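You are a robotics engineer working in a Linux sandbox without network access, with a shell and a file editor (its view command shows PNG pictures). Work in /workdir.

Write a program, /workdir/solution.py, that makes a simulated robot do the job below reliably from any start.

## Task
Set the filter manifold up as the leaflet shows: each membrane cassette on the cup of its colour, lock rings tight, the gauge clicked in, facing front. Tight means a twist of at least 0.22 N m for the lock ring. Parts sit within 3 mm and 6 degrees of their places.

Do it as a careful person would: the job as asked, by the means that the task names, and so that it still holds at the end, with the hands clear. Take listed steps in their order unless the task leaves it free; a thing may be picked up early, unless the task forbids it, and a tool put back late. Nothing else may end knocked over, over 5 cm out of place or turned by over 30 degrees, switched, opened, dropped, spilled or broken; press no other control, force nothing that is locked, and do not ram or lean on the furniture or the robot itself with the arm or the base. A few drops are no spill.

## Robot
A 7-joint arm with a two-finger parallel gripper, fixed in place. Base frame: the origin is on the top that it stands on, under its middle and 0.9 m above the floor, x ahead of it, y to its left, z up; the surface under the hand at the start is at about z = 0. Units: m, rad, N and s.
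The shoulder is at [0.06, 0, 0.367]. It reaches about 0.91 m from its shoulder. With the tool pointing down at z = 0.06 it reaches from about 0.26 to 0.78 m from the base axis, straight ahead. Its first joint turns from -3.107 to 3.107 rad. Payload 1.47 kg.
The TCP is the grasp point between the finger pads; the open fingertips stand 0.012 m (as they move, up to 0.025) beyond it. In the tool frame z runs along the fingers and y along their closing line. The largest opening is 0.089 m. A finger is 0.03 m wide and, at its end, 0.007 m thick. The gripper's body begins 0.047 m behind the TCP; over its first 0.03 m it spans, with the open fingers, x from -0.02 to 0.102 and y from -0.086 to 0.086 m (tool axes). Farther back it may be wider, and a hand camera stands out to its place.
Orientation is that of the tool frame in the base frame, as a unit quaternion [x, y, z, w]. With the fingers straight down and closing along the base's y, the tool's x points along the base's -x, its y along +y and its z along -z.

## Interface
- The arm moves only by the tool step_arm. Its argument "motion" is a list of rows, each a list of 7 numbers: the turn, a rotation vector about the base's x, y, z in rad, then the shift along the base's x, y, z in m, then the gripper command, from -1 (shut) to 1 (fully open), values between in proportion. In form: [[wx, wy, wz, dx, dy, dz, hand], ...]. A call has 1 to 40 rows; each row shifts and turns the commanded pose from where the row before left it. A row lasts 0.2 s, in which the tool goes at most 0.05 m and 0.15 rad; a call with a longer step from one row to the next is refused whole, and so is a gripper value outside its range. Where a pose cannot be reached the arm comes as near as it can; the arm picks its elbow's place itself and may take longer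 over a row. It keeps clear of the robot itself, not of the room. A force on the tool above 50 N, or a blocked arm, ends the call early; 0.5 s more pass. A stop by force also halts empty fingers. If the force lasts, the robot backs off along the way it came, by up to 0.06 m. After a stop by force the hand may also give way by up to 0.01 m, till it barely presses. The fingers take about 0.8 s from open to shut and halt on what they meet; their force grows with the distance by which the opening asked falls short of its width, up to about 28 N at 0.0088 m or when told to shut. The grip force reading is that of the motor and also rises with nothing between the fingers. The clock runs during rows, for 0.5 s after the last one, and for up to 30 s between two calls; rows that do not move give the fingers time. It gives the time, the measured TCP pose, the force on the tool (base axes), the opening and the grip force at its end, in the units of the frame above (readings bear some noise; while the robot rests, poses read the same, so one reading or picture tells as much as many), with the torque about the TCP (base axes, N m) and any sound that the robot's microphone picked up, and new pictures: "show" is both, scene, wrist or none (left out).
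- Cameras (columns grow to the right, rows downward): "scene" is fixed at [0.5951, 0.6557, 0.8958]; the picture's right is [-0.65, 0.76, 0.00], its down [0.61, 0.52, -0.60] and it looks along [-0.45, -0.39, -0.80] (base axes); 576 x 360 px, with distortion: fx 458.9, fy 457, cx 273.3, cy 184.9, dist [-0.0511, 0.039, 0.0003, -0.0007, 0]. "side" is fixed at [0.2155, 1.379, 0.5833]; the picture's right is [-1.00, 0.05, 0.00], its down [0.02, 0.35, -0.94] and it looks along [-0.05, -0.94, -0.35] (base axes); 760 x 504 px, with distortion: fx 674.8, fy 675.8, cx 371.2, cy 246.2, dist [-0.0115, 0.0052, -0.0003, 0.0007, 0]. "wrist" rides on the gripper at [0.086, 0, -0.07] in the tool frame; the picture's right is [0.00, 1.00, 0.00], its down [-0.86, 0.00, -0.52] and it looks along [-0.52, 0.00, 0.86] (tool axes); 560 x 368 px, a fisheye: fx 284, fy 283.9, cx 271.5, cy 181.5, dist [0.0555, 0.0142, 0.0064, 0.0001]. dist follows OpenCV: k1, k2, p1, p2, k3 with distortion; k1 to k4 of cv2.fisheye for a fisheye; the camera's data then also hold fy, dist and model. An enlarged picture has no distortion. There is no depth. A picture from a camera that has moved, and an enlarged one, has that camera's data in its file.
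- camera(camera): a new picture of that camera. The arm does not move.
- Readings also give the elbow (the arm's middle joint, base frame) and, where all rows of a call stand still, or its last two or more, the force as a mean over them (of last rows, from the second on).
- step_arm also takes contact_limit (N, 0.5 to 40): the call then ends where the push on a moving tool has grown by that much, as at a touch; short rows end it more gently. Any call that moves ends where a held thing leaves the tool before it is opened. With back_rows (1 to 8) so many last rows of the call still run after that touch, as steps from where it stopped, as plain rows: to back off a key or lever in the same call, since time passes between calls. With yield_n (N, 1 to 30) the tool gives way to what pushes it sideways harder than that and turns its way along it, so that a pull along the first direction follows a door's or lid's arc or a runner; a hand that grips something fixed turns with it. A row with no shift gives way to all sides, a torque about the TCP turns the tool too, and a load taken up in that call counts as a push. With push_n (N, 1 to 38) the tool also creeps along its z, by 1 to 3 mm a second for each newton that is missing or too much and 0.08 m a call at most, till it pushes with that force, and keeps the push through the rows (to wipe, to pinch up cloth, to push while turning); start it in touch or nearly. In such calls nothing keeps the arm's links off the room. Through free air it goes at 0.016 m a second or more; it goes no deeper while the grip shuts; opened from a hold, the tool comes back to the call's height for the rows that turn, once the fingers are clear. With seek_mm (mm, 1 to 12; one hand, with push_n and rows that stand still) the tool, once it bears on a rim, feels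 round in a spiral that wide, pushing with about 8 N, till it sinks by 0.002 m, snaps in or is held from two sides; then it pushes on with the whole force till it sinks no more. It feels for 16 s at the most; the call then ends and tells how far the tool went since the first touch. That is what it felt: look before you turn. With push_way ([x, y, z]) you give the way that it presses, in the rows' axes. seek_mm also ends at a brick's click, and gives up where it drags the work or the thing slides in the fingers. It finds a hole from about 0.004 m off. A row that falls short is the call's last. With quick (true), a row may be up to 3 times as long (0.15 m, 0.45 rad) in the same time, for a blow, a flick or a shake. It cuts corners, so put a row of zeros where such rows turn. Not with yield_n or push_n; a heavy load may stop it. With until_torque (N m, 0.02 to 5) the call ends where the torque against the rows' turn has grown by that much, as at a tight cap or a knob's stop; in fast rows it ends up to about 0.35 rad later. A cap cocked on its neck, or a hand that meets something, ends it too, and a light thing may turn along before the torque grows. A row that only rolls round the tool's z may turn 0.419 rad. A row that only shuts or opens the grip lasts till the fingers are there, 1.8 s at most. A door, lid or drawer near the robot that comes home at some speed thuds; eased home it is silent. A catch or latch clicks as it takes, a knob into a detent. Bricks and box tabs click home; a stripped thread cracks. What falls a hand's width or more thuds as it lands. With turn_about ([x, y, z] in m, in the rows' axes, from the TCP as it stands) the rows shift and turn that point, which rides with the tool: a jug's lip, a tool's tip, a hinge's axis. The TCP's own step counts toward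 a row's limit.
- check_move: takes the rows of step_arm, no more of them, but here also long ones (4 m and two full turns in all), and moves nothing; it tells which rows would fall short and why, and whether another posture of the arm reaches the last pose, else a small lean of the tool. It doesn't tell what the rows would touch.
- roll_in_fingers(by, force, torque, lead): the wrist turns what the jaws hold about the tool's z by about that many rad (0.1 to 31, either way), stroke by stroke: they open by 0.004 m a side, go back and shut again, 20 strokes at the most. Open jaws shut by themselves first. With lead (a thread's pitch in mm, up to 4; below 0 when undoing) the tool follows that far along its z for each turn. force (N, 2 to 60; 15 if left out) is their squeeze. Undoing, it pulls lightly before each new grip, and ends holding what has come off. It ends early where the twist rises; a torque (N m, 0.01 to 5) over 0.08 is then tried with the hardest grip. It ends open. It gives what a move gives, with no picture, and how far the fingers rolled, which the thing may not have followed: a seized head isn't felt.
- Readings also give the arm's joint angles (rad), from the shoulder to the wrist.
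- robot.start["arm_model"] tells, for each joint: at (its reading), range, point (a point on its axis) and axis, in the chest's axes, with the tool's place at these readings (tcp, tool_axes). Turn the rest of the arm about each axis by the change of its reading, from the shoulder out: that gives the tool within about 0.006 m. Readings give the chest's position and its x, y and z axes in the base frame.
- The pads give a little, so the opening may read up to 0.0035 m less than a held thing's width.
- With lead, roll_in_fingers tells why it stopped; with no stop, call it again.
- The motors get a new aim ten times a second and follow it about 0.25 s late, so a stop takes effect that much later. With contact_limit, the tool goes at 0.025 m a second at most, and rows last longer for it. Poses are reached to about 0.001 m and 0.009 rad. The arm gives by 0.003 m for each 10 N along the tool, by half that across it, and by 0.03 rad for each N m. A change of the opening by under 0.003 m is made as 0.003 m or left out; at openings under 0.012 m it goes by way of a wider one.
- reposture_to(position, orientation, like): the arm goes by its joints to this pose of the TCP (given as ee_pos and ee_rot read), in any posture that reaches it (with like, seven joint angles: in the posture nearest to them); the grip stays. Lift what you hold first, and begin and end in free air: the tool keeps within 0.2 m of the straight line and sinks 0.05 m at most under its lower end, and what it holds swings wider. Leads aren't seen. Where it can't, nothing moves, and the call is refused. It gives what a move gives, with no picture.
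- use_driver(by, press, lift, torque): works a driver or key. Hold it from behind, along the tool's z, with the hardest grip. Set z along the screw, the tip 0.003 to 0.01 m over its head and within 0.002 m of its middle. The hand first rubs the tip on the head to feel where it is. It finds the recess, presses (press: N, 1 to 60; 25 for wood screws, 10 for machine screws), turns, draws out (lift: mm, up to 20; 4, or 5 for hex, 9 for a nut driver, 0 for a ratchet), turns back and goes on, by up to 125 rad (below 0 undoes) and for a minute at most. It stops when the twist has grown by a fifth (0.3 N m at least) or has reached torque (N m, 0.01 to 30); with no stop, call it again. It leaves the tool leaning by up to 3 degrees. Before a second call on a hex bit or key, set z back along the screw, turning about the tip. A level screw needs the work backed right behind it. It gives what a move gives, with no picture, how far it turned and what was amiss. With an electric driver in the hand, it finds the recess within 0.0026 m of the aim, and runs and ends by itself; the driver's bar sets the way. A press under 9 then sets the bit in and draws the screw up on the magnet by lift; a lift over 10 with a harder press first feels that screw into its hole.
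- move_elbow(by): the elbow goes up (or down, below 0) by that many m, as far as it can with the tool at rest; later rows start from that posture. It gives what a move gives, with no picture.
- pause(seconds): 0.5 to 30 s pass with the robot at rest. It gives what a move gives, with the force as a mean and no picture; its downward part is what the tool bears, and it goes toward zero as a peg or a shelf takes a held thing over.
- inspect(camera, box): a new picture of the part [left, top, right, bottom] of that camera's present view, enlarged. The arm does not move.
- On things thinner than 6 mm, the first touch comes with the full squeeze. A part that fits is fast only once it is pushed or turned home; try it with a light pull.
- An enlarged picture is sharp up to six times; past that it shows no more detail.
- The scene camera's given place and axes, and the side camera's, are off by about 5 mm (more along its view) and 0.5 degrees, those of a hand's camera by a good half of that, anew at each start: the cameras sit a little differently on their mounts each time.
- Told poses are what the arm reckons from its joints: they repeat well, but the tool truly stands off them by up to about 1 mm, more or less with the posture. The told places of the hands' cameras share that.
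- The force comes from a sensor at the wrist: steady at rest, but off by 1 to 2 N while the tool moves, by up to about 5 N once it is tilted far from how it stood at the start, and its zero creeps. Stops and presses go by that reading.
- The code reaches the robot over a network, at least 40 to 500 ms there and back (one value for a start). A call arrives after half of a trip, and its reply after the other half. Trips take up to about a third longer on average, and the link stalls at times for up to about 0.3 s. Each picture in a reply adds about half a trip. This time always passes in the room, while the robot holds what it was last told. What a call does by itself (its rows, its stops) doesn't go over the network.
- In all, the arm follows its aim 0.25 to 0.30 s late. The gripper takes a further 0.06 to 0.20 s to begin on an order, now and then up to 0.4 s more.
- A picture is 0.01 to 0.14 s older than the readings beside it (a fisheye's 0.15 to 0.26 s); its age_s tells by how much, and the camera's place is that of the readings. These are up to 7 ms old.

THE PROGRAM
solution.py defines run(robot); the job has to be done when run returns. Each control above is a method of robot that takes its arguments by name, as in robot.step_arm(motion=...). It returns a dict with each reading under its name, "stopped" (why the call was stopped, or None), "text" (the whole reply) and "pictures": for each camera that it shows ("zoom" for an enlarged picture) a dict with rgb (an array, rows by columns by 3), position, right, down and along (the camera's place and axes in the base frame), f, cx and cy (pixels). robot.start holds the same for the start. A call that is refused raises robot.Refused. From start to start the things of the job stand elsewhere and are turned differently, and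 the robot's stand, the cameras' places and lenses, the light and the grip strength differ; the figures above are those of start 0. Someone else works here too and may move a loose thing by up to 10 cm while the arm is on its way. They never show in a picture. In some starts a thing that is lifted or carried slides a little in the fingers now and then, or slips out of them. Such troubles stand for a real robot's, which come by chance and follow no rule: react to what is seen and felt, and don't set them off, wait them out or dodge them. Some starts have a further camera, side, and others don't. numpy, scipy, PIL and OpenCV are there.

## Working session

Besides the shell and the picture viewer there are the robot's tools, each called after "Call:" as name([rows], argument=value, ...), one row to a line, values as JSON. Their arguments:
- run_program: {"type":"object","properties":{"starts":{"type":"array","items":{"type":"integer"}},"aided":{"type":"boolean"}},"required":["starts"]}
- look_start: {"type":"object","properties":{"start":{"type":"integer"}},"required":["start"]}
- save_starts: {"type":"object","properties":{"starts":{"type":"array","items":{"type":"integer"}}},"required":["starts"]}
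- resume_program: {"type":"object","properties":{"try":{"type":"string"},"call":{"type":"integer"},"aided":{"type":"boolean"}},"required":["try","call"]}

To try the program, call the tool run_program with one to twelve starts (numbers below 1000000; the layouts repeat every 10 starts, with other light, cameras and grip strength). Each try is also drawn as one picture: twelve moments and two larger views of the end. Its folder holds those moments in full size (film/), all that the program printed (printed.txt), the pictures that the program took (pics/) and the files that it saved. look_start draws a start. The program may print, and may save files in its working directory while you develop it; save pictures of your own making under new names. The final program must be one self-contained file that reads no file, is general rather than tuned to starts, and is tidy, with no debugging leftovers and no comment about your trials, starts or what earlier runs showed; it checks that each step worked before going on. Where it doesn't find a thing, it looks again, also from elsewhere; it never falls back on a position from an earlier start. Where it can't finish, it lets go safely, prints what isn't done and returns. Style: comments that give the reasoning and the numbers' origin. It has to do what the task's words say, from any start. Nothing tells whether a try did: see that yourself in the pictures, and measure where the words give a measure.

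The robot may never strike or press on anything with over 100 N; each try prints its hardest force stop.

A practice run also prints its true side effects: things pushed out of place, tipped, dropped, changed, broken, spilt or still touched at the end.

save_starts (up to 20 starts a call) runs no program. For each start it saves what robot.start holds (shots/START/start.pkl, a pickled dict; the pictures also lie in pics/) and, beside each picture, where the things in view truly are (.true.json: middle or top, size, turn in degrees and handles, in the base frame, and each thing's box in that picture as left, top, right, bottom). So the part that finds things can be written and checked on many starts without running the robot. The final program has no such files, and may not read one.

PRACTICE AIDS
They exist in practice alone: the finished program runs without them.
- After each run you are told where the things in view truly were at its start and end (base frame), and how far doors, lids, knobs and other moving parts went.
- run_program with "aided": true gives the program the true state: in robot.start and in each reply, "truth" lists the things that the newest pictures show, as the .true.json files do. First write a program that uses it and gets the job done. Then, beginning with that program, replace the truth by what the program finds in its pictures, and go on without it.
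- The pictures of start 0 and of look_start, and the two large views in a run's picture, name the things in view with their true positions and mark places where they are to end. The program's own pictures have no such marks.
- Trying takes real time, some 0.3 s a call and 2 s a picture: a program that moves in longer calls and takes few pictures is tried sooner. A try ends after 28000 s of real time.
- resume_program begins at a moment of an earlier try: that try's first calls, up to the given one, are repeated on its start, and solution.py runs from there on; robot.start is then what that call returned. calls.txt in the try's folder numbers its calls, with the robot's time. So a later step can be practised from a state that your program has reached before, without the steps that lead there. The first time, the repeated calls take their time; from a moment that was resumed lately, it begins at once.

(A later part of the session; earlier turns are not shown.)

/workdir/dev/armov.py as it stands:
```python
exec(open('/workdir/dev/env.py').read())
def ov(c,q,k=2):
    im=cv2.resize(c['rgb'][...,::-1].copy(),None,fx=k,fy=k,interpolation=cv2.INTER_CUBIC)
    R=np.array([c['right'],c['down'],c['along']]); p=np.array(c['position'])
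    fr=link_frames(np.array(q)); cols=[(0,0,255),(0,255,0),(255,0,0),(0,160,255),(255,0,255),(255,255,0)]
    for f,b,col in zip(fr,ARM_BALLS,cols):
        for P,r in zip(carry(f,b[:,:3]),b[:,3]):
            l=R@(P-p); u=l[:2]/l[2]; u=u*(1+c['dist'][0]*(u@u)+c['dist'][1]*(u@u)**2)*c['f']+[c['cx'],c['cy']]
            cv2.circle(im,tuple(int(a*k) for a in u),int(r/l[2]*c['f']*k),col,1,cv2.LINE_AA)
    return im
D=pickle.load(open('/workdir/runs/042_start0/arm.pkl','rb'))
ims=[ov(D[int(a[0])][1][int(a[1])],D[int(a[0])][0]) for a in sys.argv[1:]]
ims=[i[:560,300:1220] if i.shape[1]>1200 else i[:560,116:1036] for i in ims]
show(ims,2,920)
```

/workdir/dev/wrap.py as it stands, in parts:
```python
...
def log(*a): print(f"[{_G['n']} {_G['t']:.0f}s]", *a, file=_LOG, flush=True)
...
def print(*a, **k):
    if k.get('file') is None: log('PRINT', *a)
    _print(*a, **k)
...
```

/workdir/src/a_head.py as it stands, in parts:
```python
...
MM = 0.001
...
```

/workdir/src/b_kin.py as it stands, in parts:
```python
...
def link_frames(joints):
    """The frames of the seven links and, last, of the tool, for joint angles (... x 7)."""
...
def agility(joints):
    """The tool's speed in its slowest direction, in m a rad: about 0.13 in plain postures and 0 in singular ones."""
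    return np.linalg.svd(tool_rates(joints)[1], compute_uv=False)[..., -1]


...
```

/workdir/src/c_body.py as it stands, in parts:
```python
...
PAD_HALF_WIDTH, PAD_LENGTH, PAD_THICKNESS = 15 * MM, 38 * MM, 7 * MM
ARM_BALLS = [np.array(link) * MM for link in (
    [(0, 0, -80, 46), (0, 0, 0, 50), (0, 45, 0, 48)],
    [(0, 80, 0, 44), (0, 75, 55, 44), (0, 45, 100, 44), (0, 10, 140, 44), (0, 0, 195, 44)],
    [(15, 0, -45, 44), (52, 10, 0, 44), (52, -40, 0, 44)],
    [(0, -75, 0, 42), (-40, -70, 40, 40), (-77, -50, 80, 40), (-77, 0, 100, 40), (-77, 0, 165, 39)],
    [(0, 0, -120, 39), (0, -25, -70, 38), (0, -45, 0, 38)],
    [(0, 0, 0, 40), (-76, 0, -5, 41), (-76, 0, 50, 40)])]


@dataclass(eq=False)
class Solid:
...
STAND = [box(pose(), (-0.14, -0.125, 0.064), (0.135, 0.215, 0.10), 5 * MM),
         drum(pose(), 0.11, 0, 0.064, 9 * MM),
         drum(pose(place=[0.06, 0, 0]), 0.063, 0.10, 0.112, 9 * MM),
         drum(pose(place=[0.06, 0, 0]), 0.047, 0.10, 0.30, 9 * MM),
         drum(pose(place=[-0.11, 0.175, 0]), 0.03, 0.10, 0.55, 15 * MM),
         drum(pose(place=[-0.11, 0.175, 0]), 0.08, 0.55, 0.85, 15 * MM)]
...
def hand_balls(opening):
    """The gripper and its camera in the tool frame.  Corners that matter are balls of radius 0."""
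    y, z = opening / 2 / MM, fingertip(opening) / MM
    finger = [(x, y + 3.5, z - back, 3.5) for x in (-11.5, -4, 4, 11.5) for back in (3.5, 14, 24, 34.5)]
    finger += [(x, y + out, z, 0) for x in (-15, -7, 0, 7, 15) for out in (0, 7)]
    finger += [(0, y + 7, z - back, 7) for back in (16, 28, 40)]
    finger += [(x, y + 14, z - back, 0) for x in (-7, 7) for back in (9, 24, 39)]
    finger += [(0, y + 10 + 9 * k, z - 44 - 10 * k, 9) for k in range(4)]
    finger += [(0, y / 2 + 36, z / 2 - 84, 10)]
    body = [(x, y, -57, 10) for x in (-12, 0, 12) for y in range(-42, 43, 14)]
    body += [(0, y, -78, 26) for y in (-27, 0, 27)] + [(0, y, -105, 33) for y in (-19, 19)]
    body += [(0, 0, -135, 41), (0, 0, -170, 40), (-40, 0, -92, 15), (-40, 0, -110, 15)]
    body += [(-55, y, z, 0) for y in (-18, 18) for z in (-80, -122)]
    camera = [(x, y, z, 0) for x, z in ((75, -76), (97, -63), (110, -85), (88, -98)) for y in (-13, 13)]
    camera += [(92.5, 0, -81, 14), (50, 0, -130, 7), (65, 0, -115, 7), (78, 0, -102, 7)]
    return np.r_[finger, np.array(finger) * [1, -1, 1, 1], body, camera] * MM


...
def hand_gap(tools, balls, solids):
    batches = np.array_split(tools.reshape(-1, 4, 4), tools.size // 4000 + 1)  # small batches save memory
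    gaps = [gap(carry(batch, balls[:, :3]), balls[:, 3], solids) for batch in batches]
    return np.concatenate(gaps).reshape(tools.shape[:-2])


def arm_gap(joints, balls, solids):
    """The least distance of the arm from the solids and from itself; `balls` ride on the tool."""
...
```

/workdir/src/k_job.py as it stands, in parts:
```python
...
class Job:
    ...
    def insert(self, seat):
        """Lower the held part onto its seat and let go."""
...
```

View /workdir/dev/v.png

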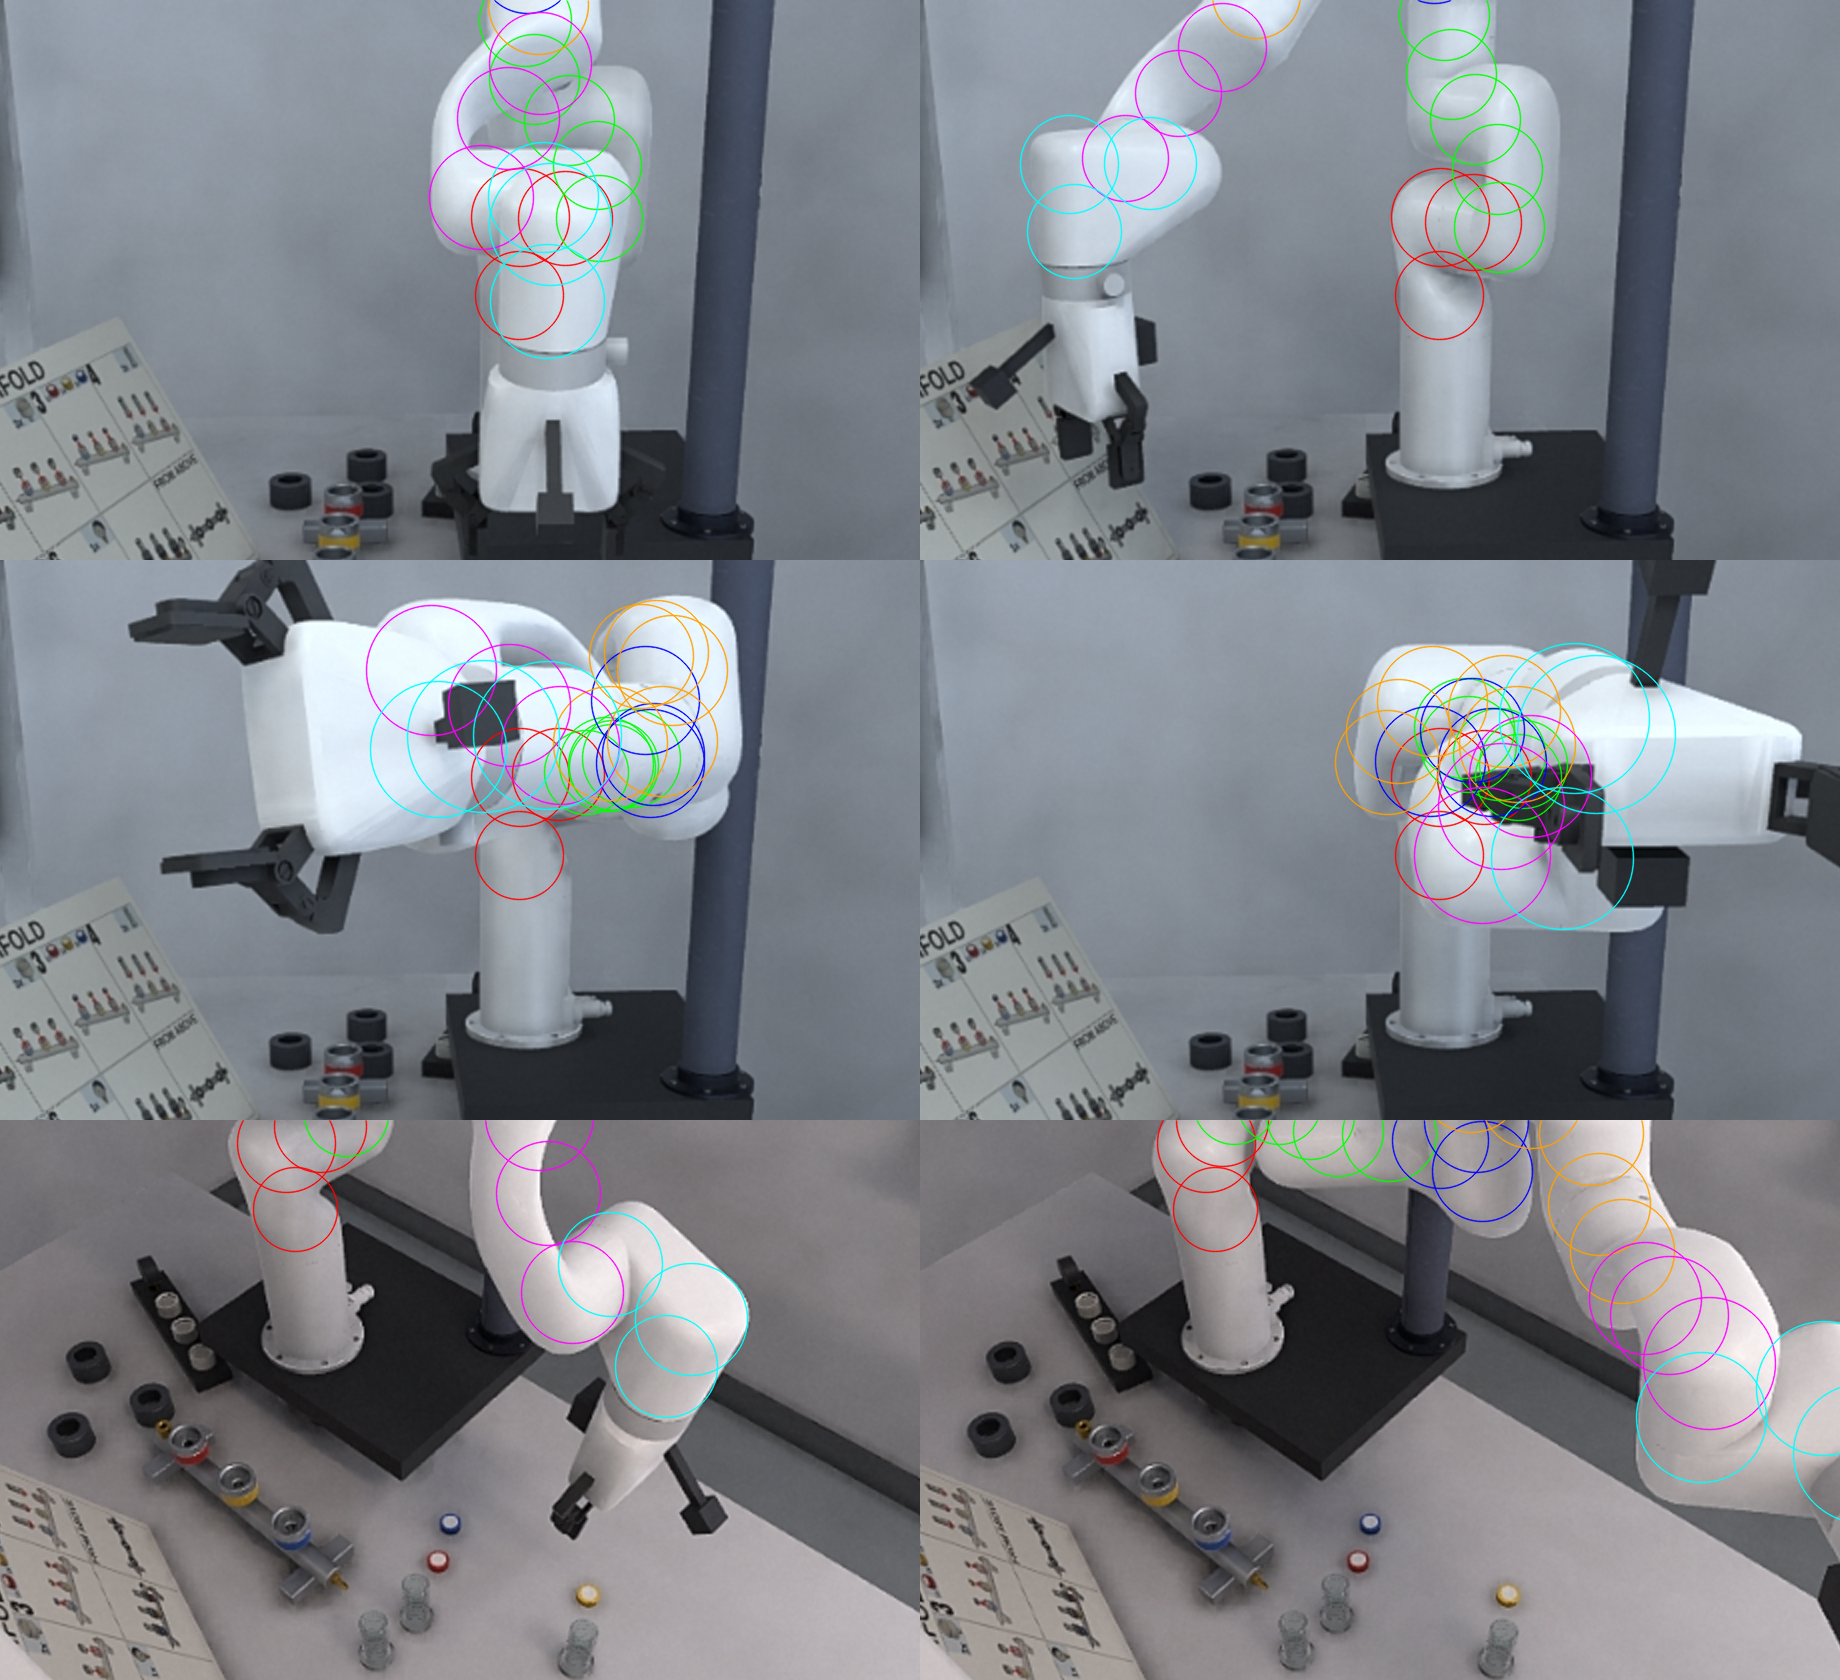

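```bash
cd /workdir; python - <<'E'
import sys,re; sys.path.insert(0,'/workdir/dev'); from sub import sub
s=open('src/c_body.py').read(); a=s.index('ARM_BALLS = '); b=s.index('@dataclass')
s=s[:a]+'''ARM_BALLS = [np.array(link) * MM for link in (
    [(0, 0, -80, 46), (0, 0, -35, 46), (0, 0, 0, 50), (0, 45, 0, 50)],
    [(0, 92, 0, 44), (0, 92, 55, 44), (0, 92, 110, 44), (0, 45, 110, 44), (0, 0, 115, 44), (0, 0, 175, 44)],
    [(10, 0, -60, 44), (52, 25, 0, 44), (52, -30, 0, 44)],
    [(0, -75, 0, 42), (-40, -70, 45, 40), (-77, -65, 90, 40), (-77, 0, 100, 42), (-77, 0, 165, 39)],
    [(0, 0, -135, 39), (0, -28, -100, 37), (0, -48, -55, 35), (0, -48, 0, 38)],
    [(0, 0, 0, 39), (0, 27, 0, 38), (-38, 14, 20, 40), (-76, 0, -5, 41), (-76, 0, 50, 40)])]


'''+s[b:]
open('src/c_body.py','w').write(s)
sub('c','body += [(0, 0, -135, 41), (0, 0, -170, 40), (-40','body += [(0, 0, -135, 41), (0, 0, -170, 40), (0, -43, -163, 11), (-40')
E
python dev/armov.py 01 71 21 31 30 70
cat > dev/t.py <<'E'
exec(open('/workdir/dev/env.py').read())
import re,ast
rows=[]
for f in sorted(glob.glob('runs/03[79]*/log.txt')+glob.glob('runs/040*/log.txt')):
    for l in open(f):
        if 'REFUSED rep' in l:
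            a,b=map(np.array,ast.literal_eval(l[l.index('(['):])); Q=np.linspace(a,b,25); B=hand_balls(.05)
            g=arm_gap(Q,B,STAND); h=hand_gap(link_frames(Q)[-1],B,STAND)
            rows.append((min(g.min(),h.min()),f[5:16],g[0],g.min(),g[-1],h.min(),agility(b),a,b))
rows.sort(key=lambda r:r[0])
print(len(rows),np.round([r[0]*1000 for r in rows]))
for r in rows:
    if r[0]>0.004: print(r[1],np.round(np.array(r[2:6])*1000),f'{r[6]:.3f}',r[7].tolist(),r[8].tolist())
E
python dev/t.py
```

```text
167 [-96. -95. -48. -48. -48. -44. -37. -37. -37. -34. -26. -22. -22. -22. -21. -20. -20. -20. -20. -20. -19. -19. -19. -19. -19. -19. -19. -19. -17. -17. -16. -16. -15. -15. -14.  -9.  -8.  -7.   4.
   4.   7.   7.   7.   7.   8.   8.  10.  22.  22.  22.  22.  22.  22.  22.  26.  26.  26.  27.  27.  27.  27.  27.  27.  27.  27.  27.  27.  27.  27.  27.  27.  28.  28.  28.  28.  28.  28.  38.
  41.  41.  42.  42.  42.  47.  49.  49.  51.  52.  53.  53.  53.  58.  58.  58.  58.  58.  58.  58.  58.  58.  58.  58.  58.  58.  58.  58.  58.  58.  58.  58.  58.  58.  58.  58.  58.  58.  58.
  58.  58.  58.  58.  58.  58.  58.  58.  58.  58.  58.  58.  58.  58.  58.  58.  58.  58.  58.  58.  58.  58.  58.  58.  58.  58.  58.  58.  58.  58.  58.  58.  58.  58.  58.  58.  58.  58.  58.
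  58.  58.  58.  58.  58.  58.  58.  58.  58.  58.  58.]
037_start45 [45. 40. 40.  7.] 0.065 [0.13, -0.45, -0.02, 2.3, 2.57, -0.85, 0.09] [1.03, -0.09, -0.44, 2.91, 2.63, -0.53, 2.68]
037_start45 [45. 40. 40.  7.] 0.065 [0.13, -0.45, -0.02, 2.3, 2.57, -0.85, 0.09] [1.03, -0.09, -0.44, 2.91, 2.63, -0.53, 2.68]
037_start45 [45. 40. 40.  7.] 0.065 [0.13, -0.45, -0.02, 2.3, 2.57, -0.85, 0.09] [1.03, -0.09, -0.44, 2.91, 2.63, -0.53, 2.68]
040_start46 [50.  7.  7. 14.] 0.063 [0.13, -0.11, 0.24, 2.79, 2.5, -1.11, -1.85] [-0.74, 0.48, 1.16, 2.86, 2.33, -1.15, -1.63]
037_start45 [41. 41. 41.  8.] 0.067 [0.54, -0.06, 0.05, 2.89, 2.69, -0.52, -0.52] [0.96, -0.08, -0.4, 2.9, 2.65, -0.53, -0.49]
037_start45 [58. 41. 41.  8.] 0.067 [0.74, 0.23, 0.18, 2.76, 2.59, -0.67, -0.09] [0.99, -0.08, -0.4, 2.9, 2.65, -0.53, -0.48]
037_start41 [58. 10. 10. 45.] 0.041 [-1.61, 0.12, 0.44, 2.45, -1.26, 0.19, -1.35] [-2.17, -0.05, 1.06, 2.74, -2.58, -0.81, -2.72]
037_start57 [22. 22. 58. 60.] 0.107 [-0.39, -0.48, -0.59, 2.64, -1.54, 0.3, 0.1] [-1.5, 0.18, -0.4, 2.52, -2.65, -0.9, 0.32]
037_start57 [22. 22. 58. 60.] 0.020 [-0.39, -0.48, -0.59, 2.64, -1.54, 0.3, 0.1] [-0.98, -0.12, -0.4, 2.53, -2.14, -0.32, 0.19]
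037_start57 [22. 22. 58. 60.] 0.020 [-0.39, -0.48, -0.59, 2.64, -1.54, 0.3, 0.1] [-0.98, -0.12, -0.4, 2.53, -2.14, -0.32, 0.19]
037_start57 [22. 22. 58. 60.] 0.020 [-0.39, -0.48, -0.59, 2.64, -1.54, 0.3, 0.1] [-0.98, -0.12, -0.4, 2.53, -2.14, -0.32, 0.19]
037_start57 [22. 22. 58. 60.] 0.022 [-0.39, -0.48, -0.59, 2.64, -1.54, 0.3, 0.1] [-0.98, -0.09, -0.33, 2.49, -2.2, -0.34, 0.17]
037_start57 [22. 22. 58. 60.] 0.022 [-0.39, -0.48, -0.59, 2.64, -1.54, 0.3, 0.1] [-0.98, -0.09, -0.33, 2.49, -2.2, -0.34, 0.17]
037_start57 [22. 22. 58. 60.] 0.022 [-0.39, -0.48, -0.59, 2.64, -1.54, 0.3, 0.1] [-0.98, -0.09, -0.33, 2.49, -2.2, -0.34, 0.17]
037_start49 [28. 26. 49. 60.] 0.048 [-0.67, 0.21, 1.48, 2.68, 1.85, -0.38, -1.7] [-0.09, -0.06, 0.93, 2.77, 1.11, 0.23, -0.67]
037_start49 [28. 26. 49. 60.] 0.048 [-0.67, 0.21, 1.48, 2.68, 1.85, -0.38, -1.7] [-0.09, -0.06, 0.93, 2.77, 1.11, 0.23, -0.67]
037_start49 [28. 26. 49. 60.] 0.048 [-0.67, 0.21, 1.48, 2.68, 1.85, -0.38, -1.7] [-0.09, -0.06, 0.93, 2.77, 1.11, 0.23, -0.67]
037_start49 [28. 27. 42. 60.] 0.048 [-0.67, 0.21, 1.48, 2.68, 1.85, -0.38, -1.7] [-0.18, -0.06, 1.08, 2.74, 1.09, 0.25, -0.87]
037_start49 [28. 27. 42. 60.] 0.048 [-0.67, 0.21, 1.48, 2.68, 1.85, -0.38, -1.7] [-0.18, -0.06, 1.08, 2.74, 1.09, 0.25, -0.87]
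037_start49 [28. 27. 42. 60.] 0.048 [-0.67, 0.21, 1.48, 2.68, 1.85, -0.38, -1.7] [-0.18, -0.06, 1.08, 2.74, 1.09, 0.25, -0.87]
037_start49 [28. 27. 58. 60.] 0.043 [-0.67, 0.21, 1.48, 2.68, 1.85, -0.38, -1.7] [0.15, -0.08, 0.64, 2.8, 1.02, 0.19, -0.49]
037_start49 [28. 27. 58. 60.] 0.043 [-0.67, 0.21, 1.48, 2.68, 1.85, -0.38, -1.7] [0.15, -0.08, 0.64, 2.8, 1.02, 0.19, -0.49]
037_start49 [28. 27. 58. 60.] 0.043 [-0.67, 0.21, 1.48, 2.68, 1.85, -0.38, -1.7] [0.15, -0.08, 0.64, 2.8, 1.02, 0.19, -0.49]
037_start49 [28. 27. 47. 60.] 0.050 [-0.67, 0.21, 1.48, 2.68, 1.85, -0.38, -1.7] [-0.17, -0.08, 1.07, 2.72, 1.06, 0.26, -1.04]
037_start49 [28. 27. 58. 60.] 0.046 [-0.67, 0.21, 1.48, 2.68, 1.85, -0.38, -1.7] [0.2, -0.04, 0.64, 2.76, 0.96, 0.22, -0.66]
037_start49 [28. 27. 58. 60.] 0.046 [-0.67, 0.21, 1.48, 2.68, 1.85, -0.38, -1.7] [0.2, -0.04, 0.64, 2.76, 0.96, 0.22, -0.66]
037_start49 [28. 27. 58. 60.] 0.046 [-0.67, 0.21, 1.48, 2.68, 1.85, -0.38, -1.7] [0.2, -0.04, 0.64, 2.76, 0.96, 0.22, -0.66]
037_start49 [28. 27. 58. 60.] 0.030 [-0.67, 0.21, 1.48, 2.68, 1.85, -0.38, -1.7] [0.1, 0.01, 0.8, 2.74, 1.01, 0.08, -1.02]
037_start49 [28. 27. 58. 60.] 0.050 [-0.67, 0.21, 1.48, 2.68, 1.85, -0.38, -1.7] [0.49, -0.07, 0.47, 2.76, 0.71, 0.24, -0.99]
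037_start49 [28. 27. 58. 60.] 0.050 [-0.67, 0.21, 1.48, 2.68, 1.85, -0.38, -1.7] [0.49, -0.07, 0.47, 2.76, 0.71, 0.24, -0.99]
037_start49 [28. 27. 58. 60.] 0.050 [-0.67, 0.21, 1.48, 2.68, 1.85, -0.38, -1.7] [0.49, -0.07, 0.47, 2.76, 0.71, 0.24, -0.99]
037_start49 [28. 28. 58. 60.] 0.049 [-0.67, 0.21, 1.48, 2.68, 1.85, -0.38, -1.7] [0.23, -0.02, 0.67, 2.74, 0.91, 0.24, -0.82]
037_start49 [28. 28. 58. 60.] 0.049 [-0.67, 0.21, 1.48, 2.68, 1.85, -0.38, -1.7] [0.24, -0.03, 0.66, 2.74, 0.9, 0.24, -0.82]
037_start49 [28. 28. 58. 60.] 0.054 [-0.67, 0.21, 1.48, 2.68, 1.85, -0.38, -1.7] [0.18, -0.05, 0.74, 2.59, 0.93, 0.28, -1.0]
037_start49 [28. 28. 58. 60.] 0.042 [-0.67, 0.21, 1.48, 2.68, 1.85, -0.38, -1.7] [0.1, 0.03, 0.69, 2.62, 0.97, 0.18, -0.95]
037_start49 [28. 28. 58. 60.] 0.045 [-0.67, 0.21, 1.48, 2.68, 1.85, -0.38, -1.7] [-0.15, 0.02, 1.11, 2.44, 1.04, 0.24, -1.03]
037_start49 [28. 28. 58. 60.] 0.045 [-0.67, 0.21, 1.48, 2.68, 1.85, -0.38, -1.7] [-0.15, 0.02, 1.11, 2.44, 1.04, 0.24, -1.03]
037_start48 [38. 38. 58. 60.] 0.018 [1.65, 0.58, -1.86, 2.59, -2.77, -0.93, 2.31] [0.49, 0.15, -0.9, 2.7, -1.38, -0.03, 1.14]
037_start44 [42. 41. 45. 60.] 0.023 [-0.8, -0.13, 1.7, 2.48, 1.58, -0.74, -0.88] [-0.04, -0.08, 1.23, 2.39, 0.85, -0.02, -1.56]
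037_start46 [55. 41. 41. 52.] 0.123 [0.11, -0.31, 0.12, 2.56, -1.42, -0.04, -1.24] [-0.82, -0.32, 0.24, 2.62, -2.83, -1.03, -2.5]
037_start41 [58. 42. 42. 60.] 0.039 [-1.42, 0.1, 0.61, 2.54, 0.85, 0.26, -0.32] [-1.92, 0.52, 1.51, 2.6, 1.76, -0.44, -0.54]
037_start44 [42. 42. 58. 60.] 0.025 [-0.8, -0.13, 1.7, 2.48, 1.58, -0.74, -0.88] [-0.32, -0.1, 1.09, 2.56, 1.0, -0.01, -1.61]
037_start57 [42. 42. 58. 60.] 0.138 [-0.7, -0.29, -0.84, 2.48, -1.74, 0.14, -1.05] [-1.22, 0.34, -0.34, 2.28, -2.86, -1.02, 0.06]
037_start46 [58. 58. 58. 47.] 0.087 [0.44, -0.11, 0.01, 2.72, -1.4, 0.09, -1.34] [-0.47, -0.06, -0.09, 2.72, -2.83, -0.67, -2.53]
037_start41 [51. 49. 58. 60.] 0.052 [-1.34, -0.03, 0.88, 2.76, 1.3, 0.08, 0.11] [-2.21, 0.34, 1.92, 2.2, 2.39, -0.64, -0.73]
037_start41 [51. 49. 58. 60.] 0.052 [-1.34, -0.03, 0.88, 2.76, 1.3, 0.08, 0.11] [-2.21, 0.34, 1.92, 2.2, 2.39, -0.64, -0.73]
037_start48 [58. 51. 51. 60.] 0.145 [0.76, 0.37, -1.18, 2.54, -1.94, -0.24, 1.8] [-0.66, -0.28, 0.06, 2.8, 0.01, 0.88, -0.03]
037_start57 [58. 58. 58. 52.] 0.100 [-1.32, -0.03, -0.1, 2.68, -1.64, 0.05, 1.51] [-1.93, 0.17, 0.13, 2.55, -2.75, -0.73, 0.49]
037_start48 [58. 53. 53. 60.] 0.131 [0.76, 0.37, -1.18, 2.54, -1.94, -0.24, 1.8] [-0.19, -0.35, -0.3, 2.85, -0.34, 0.86, -0.4]
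037_start48 [58. 53. 53. 60.] 0.131 [0.76, 0.37, -1.18, 2.54, -1.94, -0.24, 1.8] [-0.19, -0.35, -0.3, 2.85, -0.34, 0.86, -0.4]
037_start48 [58. 53. 53. 60.] 0.131 [0.76, 0.37, -1.18, 2.54, -1.94, -0.24, 1.8] [-0.19, -0.35, -0.3, 2.85, -0.34, 0.86, -0.4]
037_start42 [58. 58. 58. 60.] 0.025 [0.4, -0.45, 0.0, 2.3, -2.74, -0.51, 2.06] [0.02, -0.26, 0.01, 2.47, -1.37, 0.03, 0.93]
037_start42 [58. 58. 58. 60.] 0.025 [0.4, -0.45, 0.0, 2.3, -2.74, -0.51, 2.06] [0.02, -0.26, 0.01, 2.47, -1.37, 0.03, 0.93]
037_start42 [58. 58. 58. 60.] 0.025 [0.4, -0.45, 0.0, 2.3, -2.74, -0.51, 2.06] [0.02, -0.26, 0.01, 2.47, -1.37, 0.03, 0.93]
037_start42 [58. 58. 58. 60.] 0.025 [0.4, -0.45, 0.0, 2.3, -2.74, -0.51, 2.06] [0.02, -0.26, 0.01, 2.47, -1.37, 0.03, 0.8]
037_start42 [58. 58. 58. 60.] 0.025 [0.4, -0.45, 0.0, 2.3, -2.74, -0.51, 2.06] [0.02, -0.26, 0.01, 2.47, -1.37, 0.03, 0.8]
037_start42 [58. 58. 58. 60.] 0.025 [0.4, -0.45, 0.0, 2.3, -2.74, -0.51, 2.06] [0.02, -0.26, 0.01, 2.47, -1.37, 0.03, 0.8]
037_start42 [58. 58. 58. 60.] 0.025 [0.4, -0.45, 0.0, 2.3, -2.74, -0.51, 2.06] [0.02, -0.26, 0.0, 2.47, -1.37, 0.03, 1.06]
037_start42 [58. 58. 58. 60.] 0.025 [0.4, -0.45, 0.0, 2.3, -2.74, -0.51, 2.06] [0.02, -0.26, 0.0, 2.47, -1.37, 0.03, 1.06]
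037_start42 [58. 58. 58. 60.] 0.025 [0.4, -0.45, 0.0, 2.3, -2.74, -0.51, 2.06] [0.02, -0.26, 0.0, 2.47, -1.37, 0.03, 1.06]
037_start42 [58. 58. 58. 60.] 0.025 [0.4, -0.45, 0.0, 2.3, -2.74, -0.51, 2.06] [0.03, -0.26, -0.0, 2.47, -1.37, 0.03, 1.19]
037_start42 [58. 58. 58. 60.] 0.025 [0.4, -0.45, 0.0, 2.3, -2.74, -0.51, 2.06] [0.03, -0.26, -0.0, 2.47, -1.37, 0.03, 1.19]
037_start42 [58. 58. 58. 60.] 0.025 [0.4, -0.45, 0.0, 2.3, -2.74, -0.51, 2.06] [0.03, -0.26, -0.0, 2.47, -1.37, 0.03, 1.19]
037_start42 [58. 58. 58. 60.] 0.025 [0.4, -0.45, 0.0, 2.3, -2.74, -0.51, 2.06] [0.03, -0.26, -0.01, 2.47, -1.37, 0.03, 1.33]
037_start42 [58. 58. 58. 60.] 0.025 [0.4, -0.45, 0.0, 2.3, -2.74, -0.51, 2.06] [0.03, -0.26, -0.01, 2.47, -1.37, 0.03, 1.33]
037_start42 [58. 58. 58. 60.] 0.025 [0.4, -0.45, 0.0, 2.3, -2.74, -0.51, 2.06] [0.03, -0.26, -0.01, 2.47, -1.37, 0.03, 1.33]
037_start42 [58. 58. 58. 60.] 0.025 [0.4, -0.45, 0.0, 2.3, -2.74, -0.51, 2.06] [0.03, -0.26, -0.01, 2.46, -1.37, 0.03, 2.37]
037_start42 [58. 58. 58. 60.] 0.025 [0.4, -0.45, 0.0, 2.3, -2.74, -0.51, 2.06] [0.03, -0.26, -0.01, 2.46, -1.37, 0.03, 2.37]
037_start42 [58. 58. 58. 60.] 0.025 [0.4, -0.45, 0.0, 2.3, -2.74, -0.51, 2.06] [0.03, -0.26, -0.01, 2.46, -1.37, 0.03, 2.37]
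037_start42 [58. 58. 58. 60.] 0.025 [0.4, -0.45, 0.0, 2.3, -2.74, -0.51, 2.06] [0.03, -0.26, -0.01, 2.47, -1.37, 0.03, 1.46]
037_start42 [58. 58. 58. 60.] 0.025 [0.4, -0.45, 0.0, 2.3, -2.74, -0.51, 2.06] [0.03, -0.26, -0.01, 2.47, -1.37, 0.03, 1.46]
037_start42 [58. 58. 58. 60.] 0.025 [0.4, -0.45, 0.0, 2.3, -2.74, -0.51, 2.06] [0.03, -0.26, -0.01, 2.47, -1.37, 0.03, 1.46]
037_start42 [58. 58. 58. 60.] 0.025 [0.4, -0.45, 0.0, 2.3, -2.74, -0.51, 2.06] [0.04, -0.26, -0.01, 2.46, -1.38, 0.03, 2.24]
037_start42 [58. 58. 58. 60.] 0.025 [0.4, -0.45, 0.0, 2.3, -2.74, -0.51, 2.06] [0.04, -0.26, -0.01, 2.46, -1.38, 0.03, 2.24]
037_start42 [58. 58. 58. 60.] 0.025 [0.4, -0.45, 0.0, 2.3, -2.74, -0.51, 2.06] [0.04, -0.26, -0.01, 2.46, -1.38, 0.03, 2.24]
037_start42 [58. 58. 58. 60.] 0.022 [0.4, -0.45, 0.0, 2.3, -2.74, -0.51, 2.06] [-0.21, -0.07, 0.0, 2.31, -1.37, -0.0, 1.14]
037_start42 [58. 58. 58. 60.] 0.022 [0.4, -0.45, 0.0, 2.3, -2.74, -0.51, 2.06] [-0.21, -0.07, 0.0, 2.31, -1.37, -0.0, 1.14]
037_start42 [58. 58. 58. 60.] 0.022 [0.4, -0.45, 0.0, 2.3, -2.74, -0.51, 2.06] [-0.21, -0.07, 0.0, 2.31, -1.37, -0.0, 1.14]
037_start42 [58. 58. 58. 60.] 0.022 [0.4, -0.45, 0.0, 2.3, -2.74, -0.51, 2.06] [-0.21, -0.07, 0.0, 2.31, -1.37, -0.0, 1.01]
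037_start42 [58. 58. 58. 60.] 0.022 [0.4, -0.45, 0.0, 2.3, -2.74, -0.51, 2.06] [-0.21, -0.07, 0.0, 2.31, -1.37, -0.0, 1.01]
037_start42 [58. 58. 58. 60.] 0.022 [0.4, -0.45, 0.0, 2.3, -2.74, -0.51, 2.06] [-0.21, -0.07, 0.0, 2.31, -1.37, -0.0, 1.01]
037_start42 [58. 58. 58. 60.] 0.022 [0.4, -0.45, 0.0, 2.3, -2.74, -0.51, 2.06] [-0.21, -0.07, -0.0, 2.31, -1.37, -0.0, 1.28]
037_start42 [58. 58. 58. 60.] 0.022 [0.4, -0.45, 0.0, 2.3, -2.74, -0.51, 2.06] [-0.21, -0.07, -0.0, 2.31, -1.37, -0.0, 1.28]
037_start42 [58. 58. 58. 60.] 0.022 [0.4, -0.45, 0.0, 2.3, -2.74, -0.51, 2.06] [-0.21, -0.07, -0.0, 2.31, -1.37, -0.0, 1.28]
037_start42 [58. 58. 58. 60.] 0.022 [0.4, -0.45, 0.0, 2.3, -2.74, -0.51, 2.06] [-0.21, -0.07, 0.0, 2.31, -1.37, -0.0, 0.88]
037_start42 [58. 58. 58. 60.] 0.022 [0.4, -0.45, 0.0, 2.3, -2.74, -0.51, 2.06] [-0.21, -0.07, 0.0, 2.31, -1.37, -0.0, 0.88]
037_start42 [58. 58. 58. 60.] 0.022 [0.4, -0.45, 0.0, 2.3, -2.74, -0.51, 2.06] [-0.21, -0.07, 0.0, 2.31, -1.37, -0.0, 0.88]
037_start42 [58. 58. 58. 60.] 0.022 [0.4, -0.45, 0.0, 2.3, -2.74, -0.51, 2.06] [-0.21, -0.07, -0.0, 2.31, -1.37, -0.0, 1.41]
037_start42 [58. 58. 58. 60.] 0.022 [0.4, -0.45, 0.0, 2.3, -2.74, -0.51, 2.06] [-0.21, -0.07, -0.0, 2.31, -1.37, -0.0, 1.41]
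037_start42 [58. 58. 58. 60.] 0.022 [0.4, -0.45, 0.0, 2.3, -2.74, -0.51, 2.06] [-0.21, -0.07, -0.0, 2.31, -1.37, -0.0, 1.41]
037_start44 [58. 58. 58. 60.] 0.044 [-0.61, 0.42, 1.56, 2.32, 1.75, -0.52, -2.56] [-0.12, 0.21, 0.94, 2.43, 0.98, 0.15, -2.61]
037_start44 [58. 58. 58. 60.] 0.044 [-0.61, 0.42, 1.56, 2.32, 1.75, -0.52, -2.56] [-0.12, 0.21, 0.94, 2.43, 0.98, 0.15, -2.61]
037_start44 [58. 58. 58. 60.] 0.044 [-0.61, 0.42, 1.56, 2.32, 1.75, -0.52, -2.56] [-0.12, 0.21, 0.94, 2.43, 0.98, 0.15, -2.61]
037_start44 [58. 58. 58. 60.] 0.026 [-0.61, 0.42, 1.56, 2.32, 1.75, -0.52, -2.56] [0.03, 0.13, 0.77, 2.55, 1.12, 0.02, -2.23]
037_start48 [58. 58. 58. 60.] 0.058 [0.76, 0.37, -1.18, 2.54, -1.94, -0.24, 1.8] [0.26, 0.03, -0.82, 2.67, -1.02, 0.32, 1.04]
037_start48 [58. 58. 58. 60.] 0.058 [0.76, 0.37, -1.18, 2.54, -1.94, -0.24, 1.8] [0.26, 0.03, -0.82, 2.67, -1.02, 0.32, 1.04]
037_start48 [58. 58. 58. 60.] 0.058 [0.76, 0.37, -1.18, 2.54, -1.94, -0.24, 1.8] [0.26, 0.03, -0.82, 2.67, -1.02, 0.32, 1.04]
037_start42 [58. 58. 58. 60.] 0.065 [0.93, 0.32, -0.63, 2.41, -2.75, -0.5, 2.07] [0.41, -0.45, 0.0, 2.3, -2.75, -0.5, 2.07]
037_start44 [58. 58. 58. 60.] 0.108 [-0.61, 0.42, 1.56, 2.32, 1.75, -0.52, -2.56] [0.17, -0.07, 0.48, 2.64, 0.42, 0.72, -2.34]
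037_start44 [58. 58. 58. 60.] 0.037 [-0.61, 0.42, 1.56, 2.32, 1.75, -0.52, -2.56] [-0.22, 0.17, 1.02, 2.48, 1.08, 0.1, -2.45]
037_start44 [58. 58. 58. 60.] 0.037 [-0.61, 0.42, 1.56, 2.32, 1.75, -0.52, -2.56] [-0.22, 0.17, 1.02, 2.48, 1.08, 0.1, -2.45]
037_start44 [58. 58. 58. 60.] 0.035 [-0.48, 0.74, 1.45, 2.34, 1.68, -0.6, -3.06] [0.12, 0.2, 0.85, 2.51, 1.09, 0.08, -2.42]
037_start48 [58. 58. 58. 60.] 0.059 [0.76, 0.37, -1.18, 2.54, -1.94, -0.24, 1.8] [0.05, 0.05, -0.56, 2.67, -0.96, 0.32, 0.88]
037_start48 [58. 58. 58. 60.] 0.058 [0.76, 0.37, -1.18, 2.54, -1.94, -0.24, 1.8] [0.02, 0.03, -0.59, 2.68, -0.9, 0.31, 1.05]
037_start48 [58. 58. 58. 60.] 0.058 [0.76, 0.37, -1.18, 2.54, -1.94, -0.24, 1.8] [0.02, 0.03, -0.59, 2.68, -0.9, 0.31, 1.05]
037_start48 [58. 58. 58. 60.] 0.058 [0.76, 0.37, -1.18, 2.54, -1.94, -0.24, 1.8] [0.02, 0.03, -0.59, 2.68, -0.9, 0.31, 1.05]
037_start48 [58. 58. 58. 60.] 0.067 [0.76, 0.37, -1.18, 2.54, -1.94, -0.24, 1.8] [0.17, -0.03, -0.63, 2.66, -1.05, 0.39, 0.74]
037_start48 [58. 58. 58. 60.] 0.058 [0.76, 0.37, -1.18, 2.54, -1.94, -0.24, 1.8] [0.1, -0.0, -0.52, 2.52, -1.03, 0.31, 0.87]
037_start48 [58. 58. 58. 60.] 0.067 [0.76, 0.37, -1.18, 2.54, -1.94, -0.24, 1.8] [0.17, -0.03, -0.63, 2.66, -1.05, 0.39, 0.74]
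037_start48 [58. 58. 58. 60.] 0.058 [0.76, 0.37, -1.18, 2.54, -1.94, -0.24, 1.8] [0.3, 0.03, -0.8, 2.67, -1.09, 0.32, 0.87]
037_start48 [58. 58. 58. 60.] 0.058 [0.76, 0.37, -1.18, 2.54, -1.94, -0.24, 1.8] [0.3, 0.03, -0.8, 2.67, -1.09, 0.32, 0.87]
037_start48 [58. 58. 58. 60.] 0.058 [0.76, 0.37, -1.18, 2.54, -1.94, -0.24, 1.8] [0.3, 0.03, -0.8, 2.67, -1.09, 0.32, 0.87]
037_start48 [58. 58. 58. 60.] 0.055 [0.76, 0.37, -1.18, 2.54, -1.94, -0.24, 1.8] [0.18, 0.01, -0.78, 2.7, -0.95, 0.29, 1.2]
037_start48 [58. 58. 58. 60.] 0.055 [0.76, 0.37, -1.18, 2.54, -1.94, -0.24, 1.8] [0.18, 0.01, -0.78, 2.7, -0.95, 0.29, 1.2]
037_start48 [58. 58. 58. 60.] 0.055 [0.76, 0.37, -1.18, 2.54, -1.94, -0.24, 1.8] [0.18, 0.01, -0.78, 2.7, -0.95, 0.29, 1.2]
037_start48 [58. 58. 58. 60.] 0.054 [0.76, 0.37, -1.18, 2.54, -1.94, -0.24, 1.8] [-0.0, -0.0, -0.6, 2.72, -0.84, 0.28, 1.22]
037_start48 [58. 58. 58. 60.] 0.054 [0.76, 0.37, -1.18, 2.54, -1.94, -0.24, 1.8] [-0.0, -0.0, -0.6, 2.72, -0.84, 0.28, 1.22]
037_start48 [58. 58. 58. 60.] 0.054 [0.76, 0.37, -1.18, 2.54, -1.94, -0.24, 1.8] [-0.0, -0.0, -0.6, 2.72, -0.84, 0.28, 1.22]
037_start48 [58. 58. 58. 60.] 0.079 [0.76, 0.37, -1.18, 2.54, -1.94, -0.24, 1.8] [0.25, 0.03, -0.59, 2.37, -0.97, 0.5, 1.8]
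037_start57 [58. 58. 58. 60.] 0.039 [1.26, 0.21, -0.76, 2.4, -2.88, -0.61, 1.35] [0.93, -0.04, -0.38, 2.45, -1.44, 0.16, 1.27]
037_start57 [58. 58. 58. 59.] 0.137 [-0.7, -0.16, -0.86, 2.49, -1.62, 0.16, -1.18] [-1.2, 0.46, -0.38, 2.28, -2.78, -0.94, -0.03]
037_start44 [58. 58. 58. 60.] 0.029 [1.65, 0.15, -1.64, 2.68, -1.52, -0.59, 0.7] [1.35, 0.01, -0.66, 2.63, -0.85, 0.07, 1.69]
037_start44 [58. 58. 58. 60.] 0.096 [-0.48, 0.74, 1.45, 2.34, 1.68, -0.6, -3.06] [0.67, -0.16, -0.01, 2.77, 0.5, 0.56, -1.9]
037_start46 [58. 58. 58. 60.] 0.118 [-0.77, 0.22, 0.95, 2.36, 2.13, -1.18, -1.43] [-1.56, 0.91, 1.99, 2.41, 2.09, -1.21, -1.45]
037_start57 [58. 58. 58. 59.] 0.104 [-1.44, -0.1, 0.04, 2.65, -1.57, 0.13, 1.44] [-1.97, 0.16, 0.16, 2.54, -2.75, -0.77, 0.48]
037_start57 [58. 58. 58. 60.] 0.100 [-1.66, -0.16, 0.2, 2.6, -1.49, 0.26, 1.4] [-2.31, 0.11, 0.32, 2.61, -2.65, -0.79, 0.48]
037_start57 [58. 58. 58. 60.] 0.099 [-1.61, -0.17, 0.16, 2.61, -1.52, 0.27, 1.44] [-2.35, 0.1, 0.35, 2.62, -2.66, -0.79, 0.49]
```

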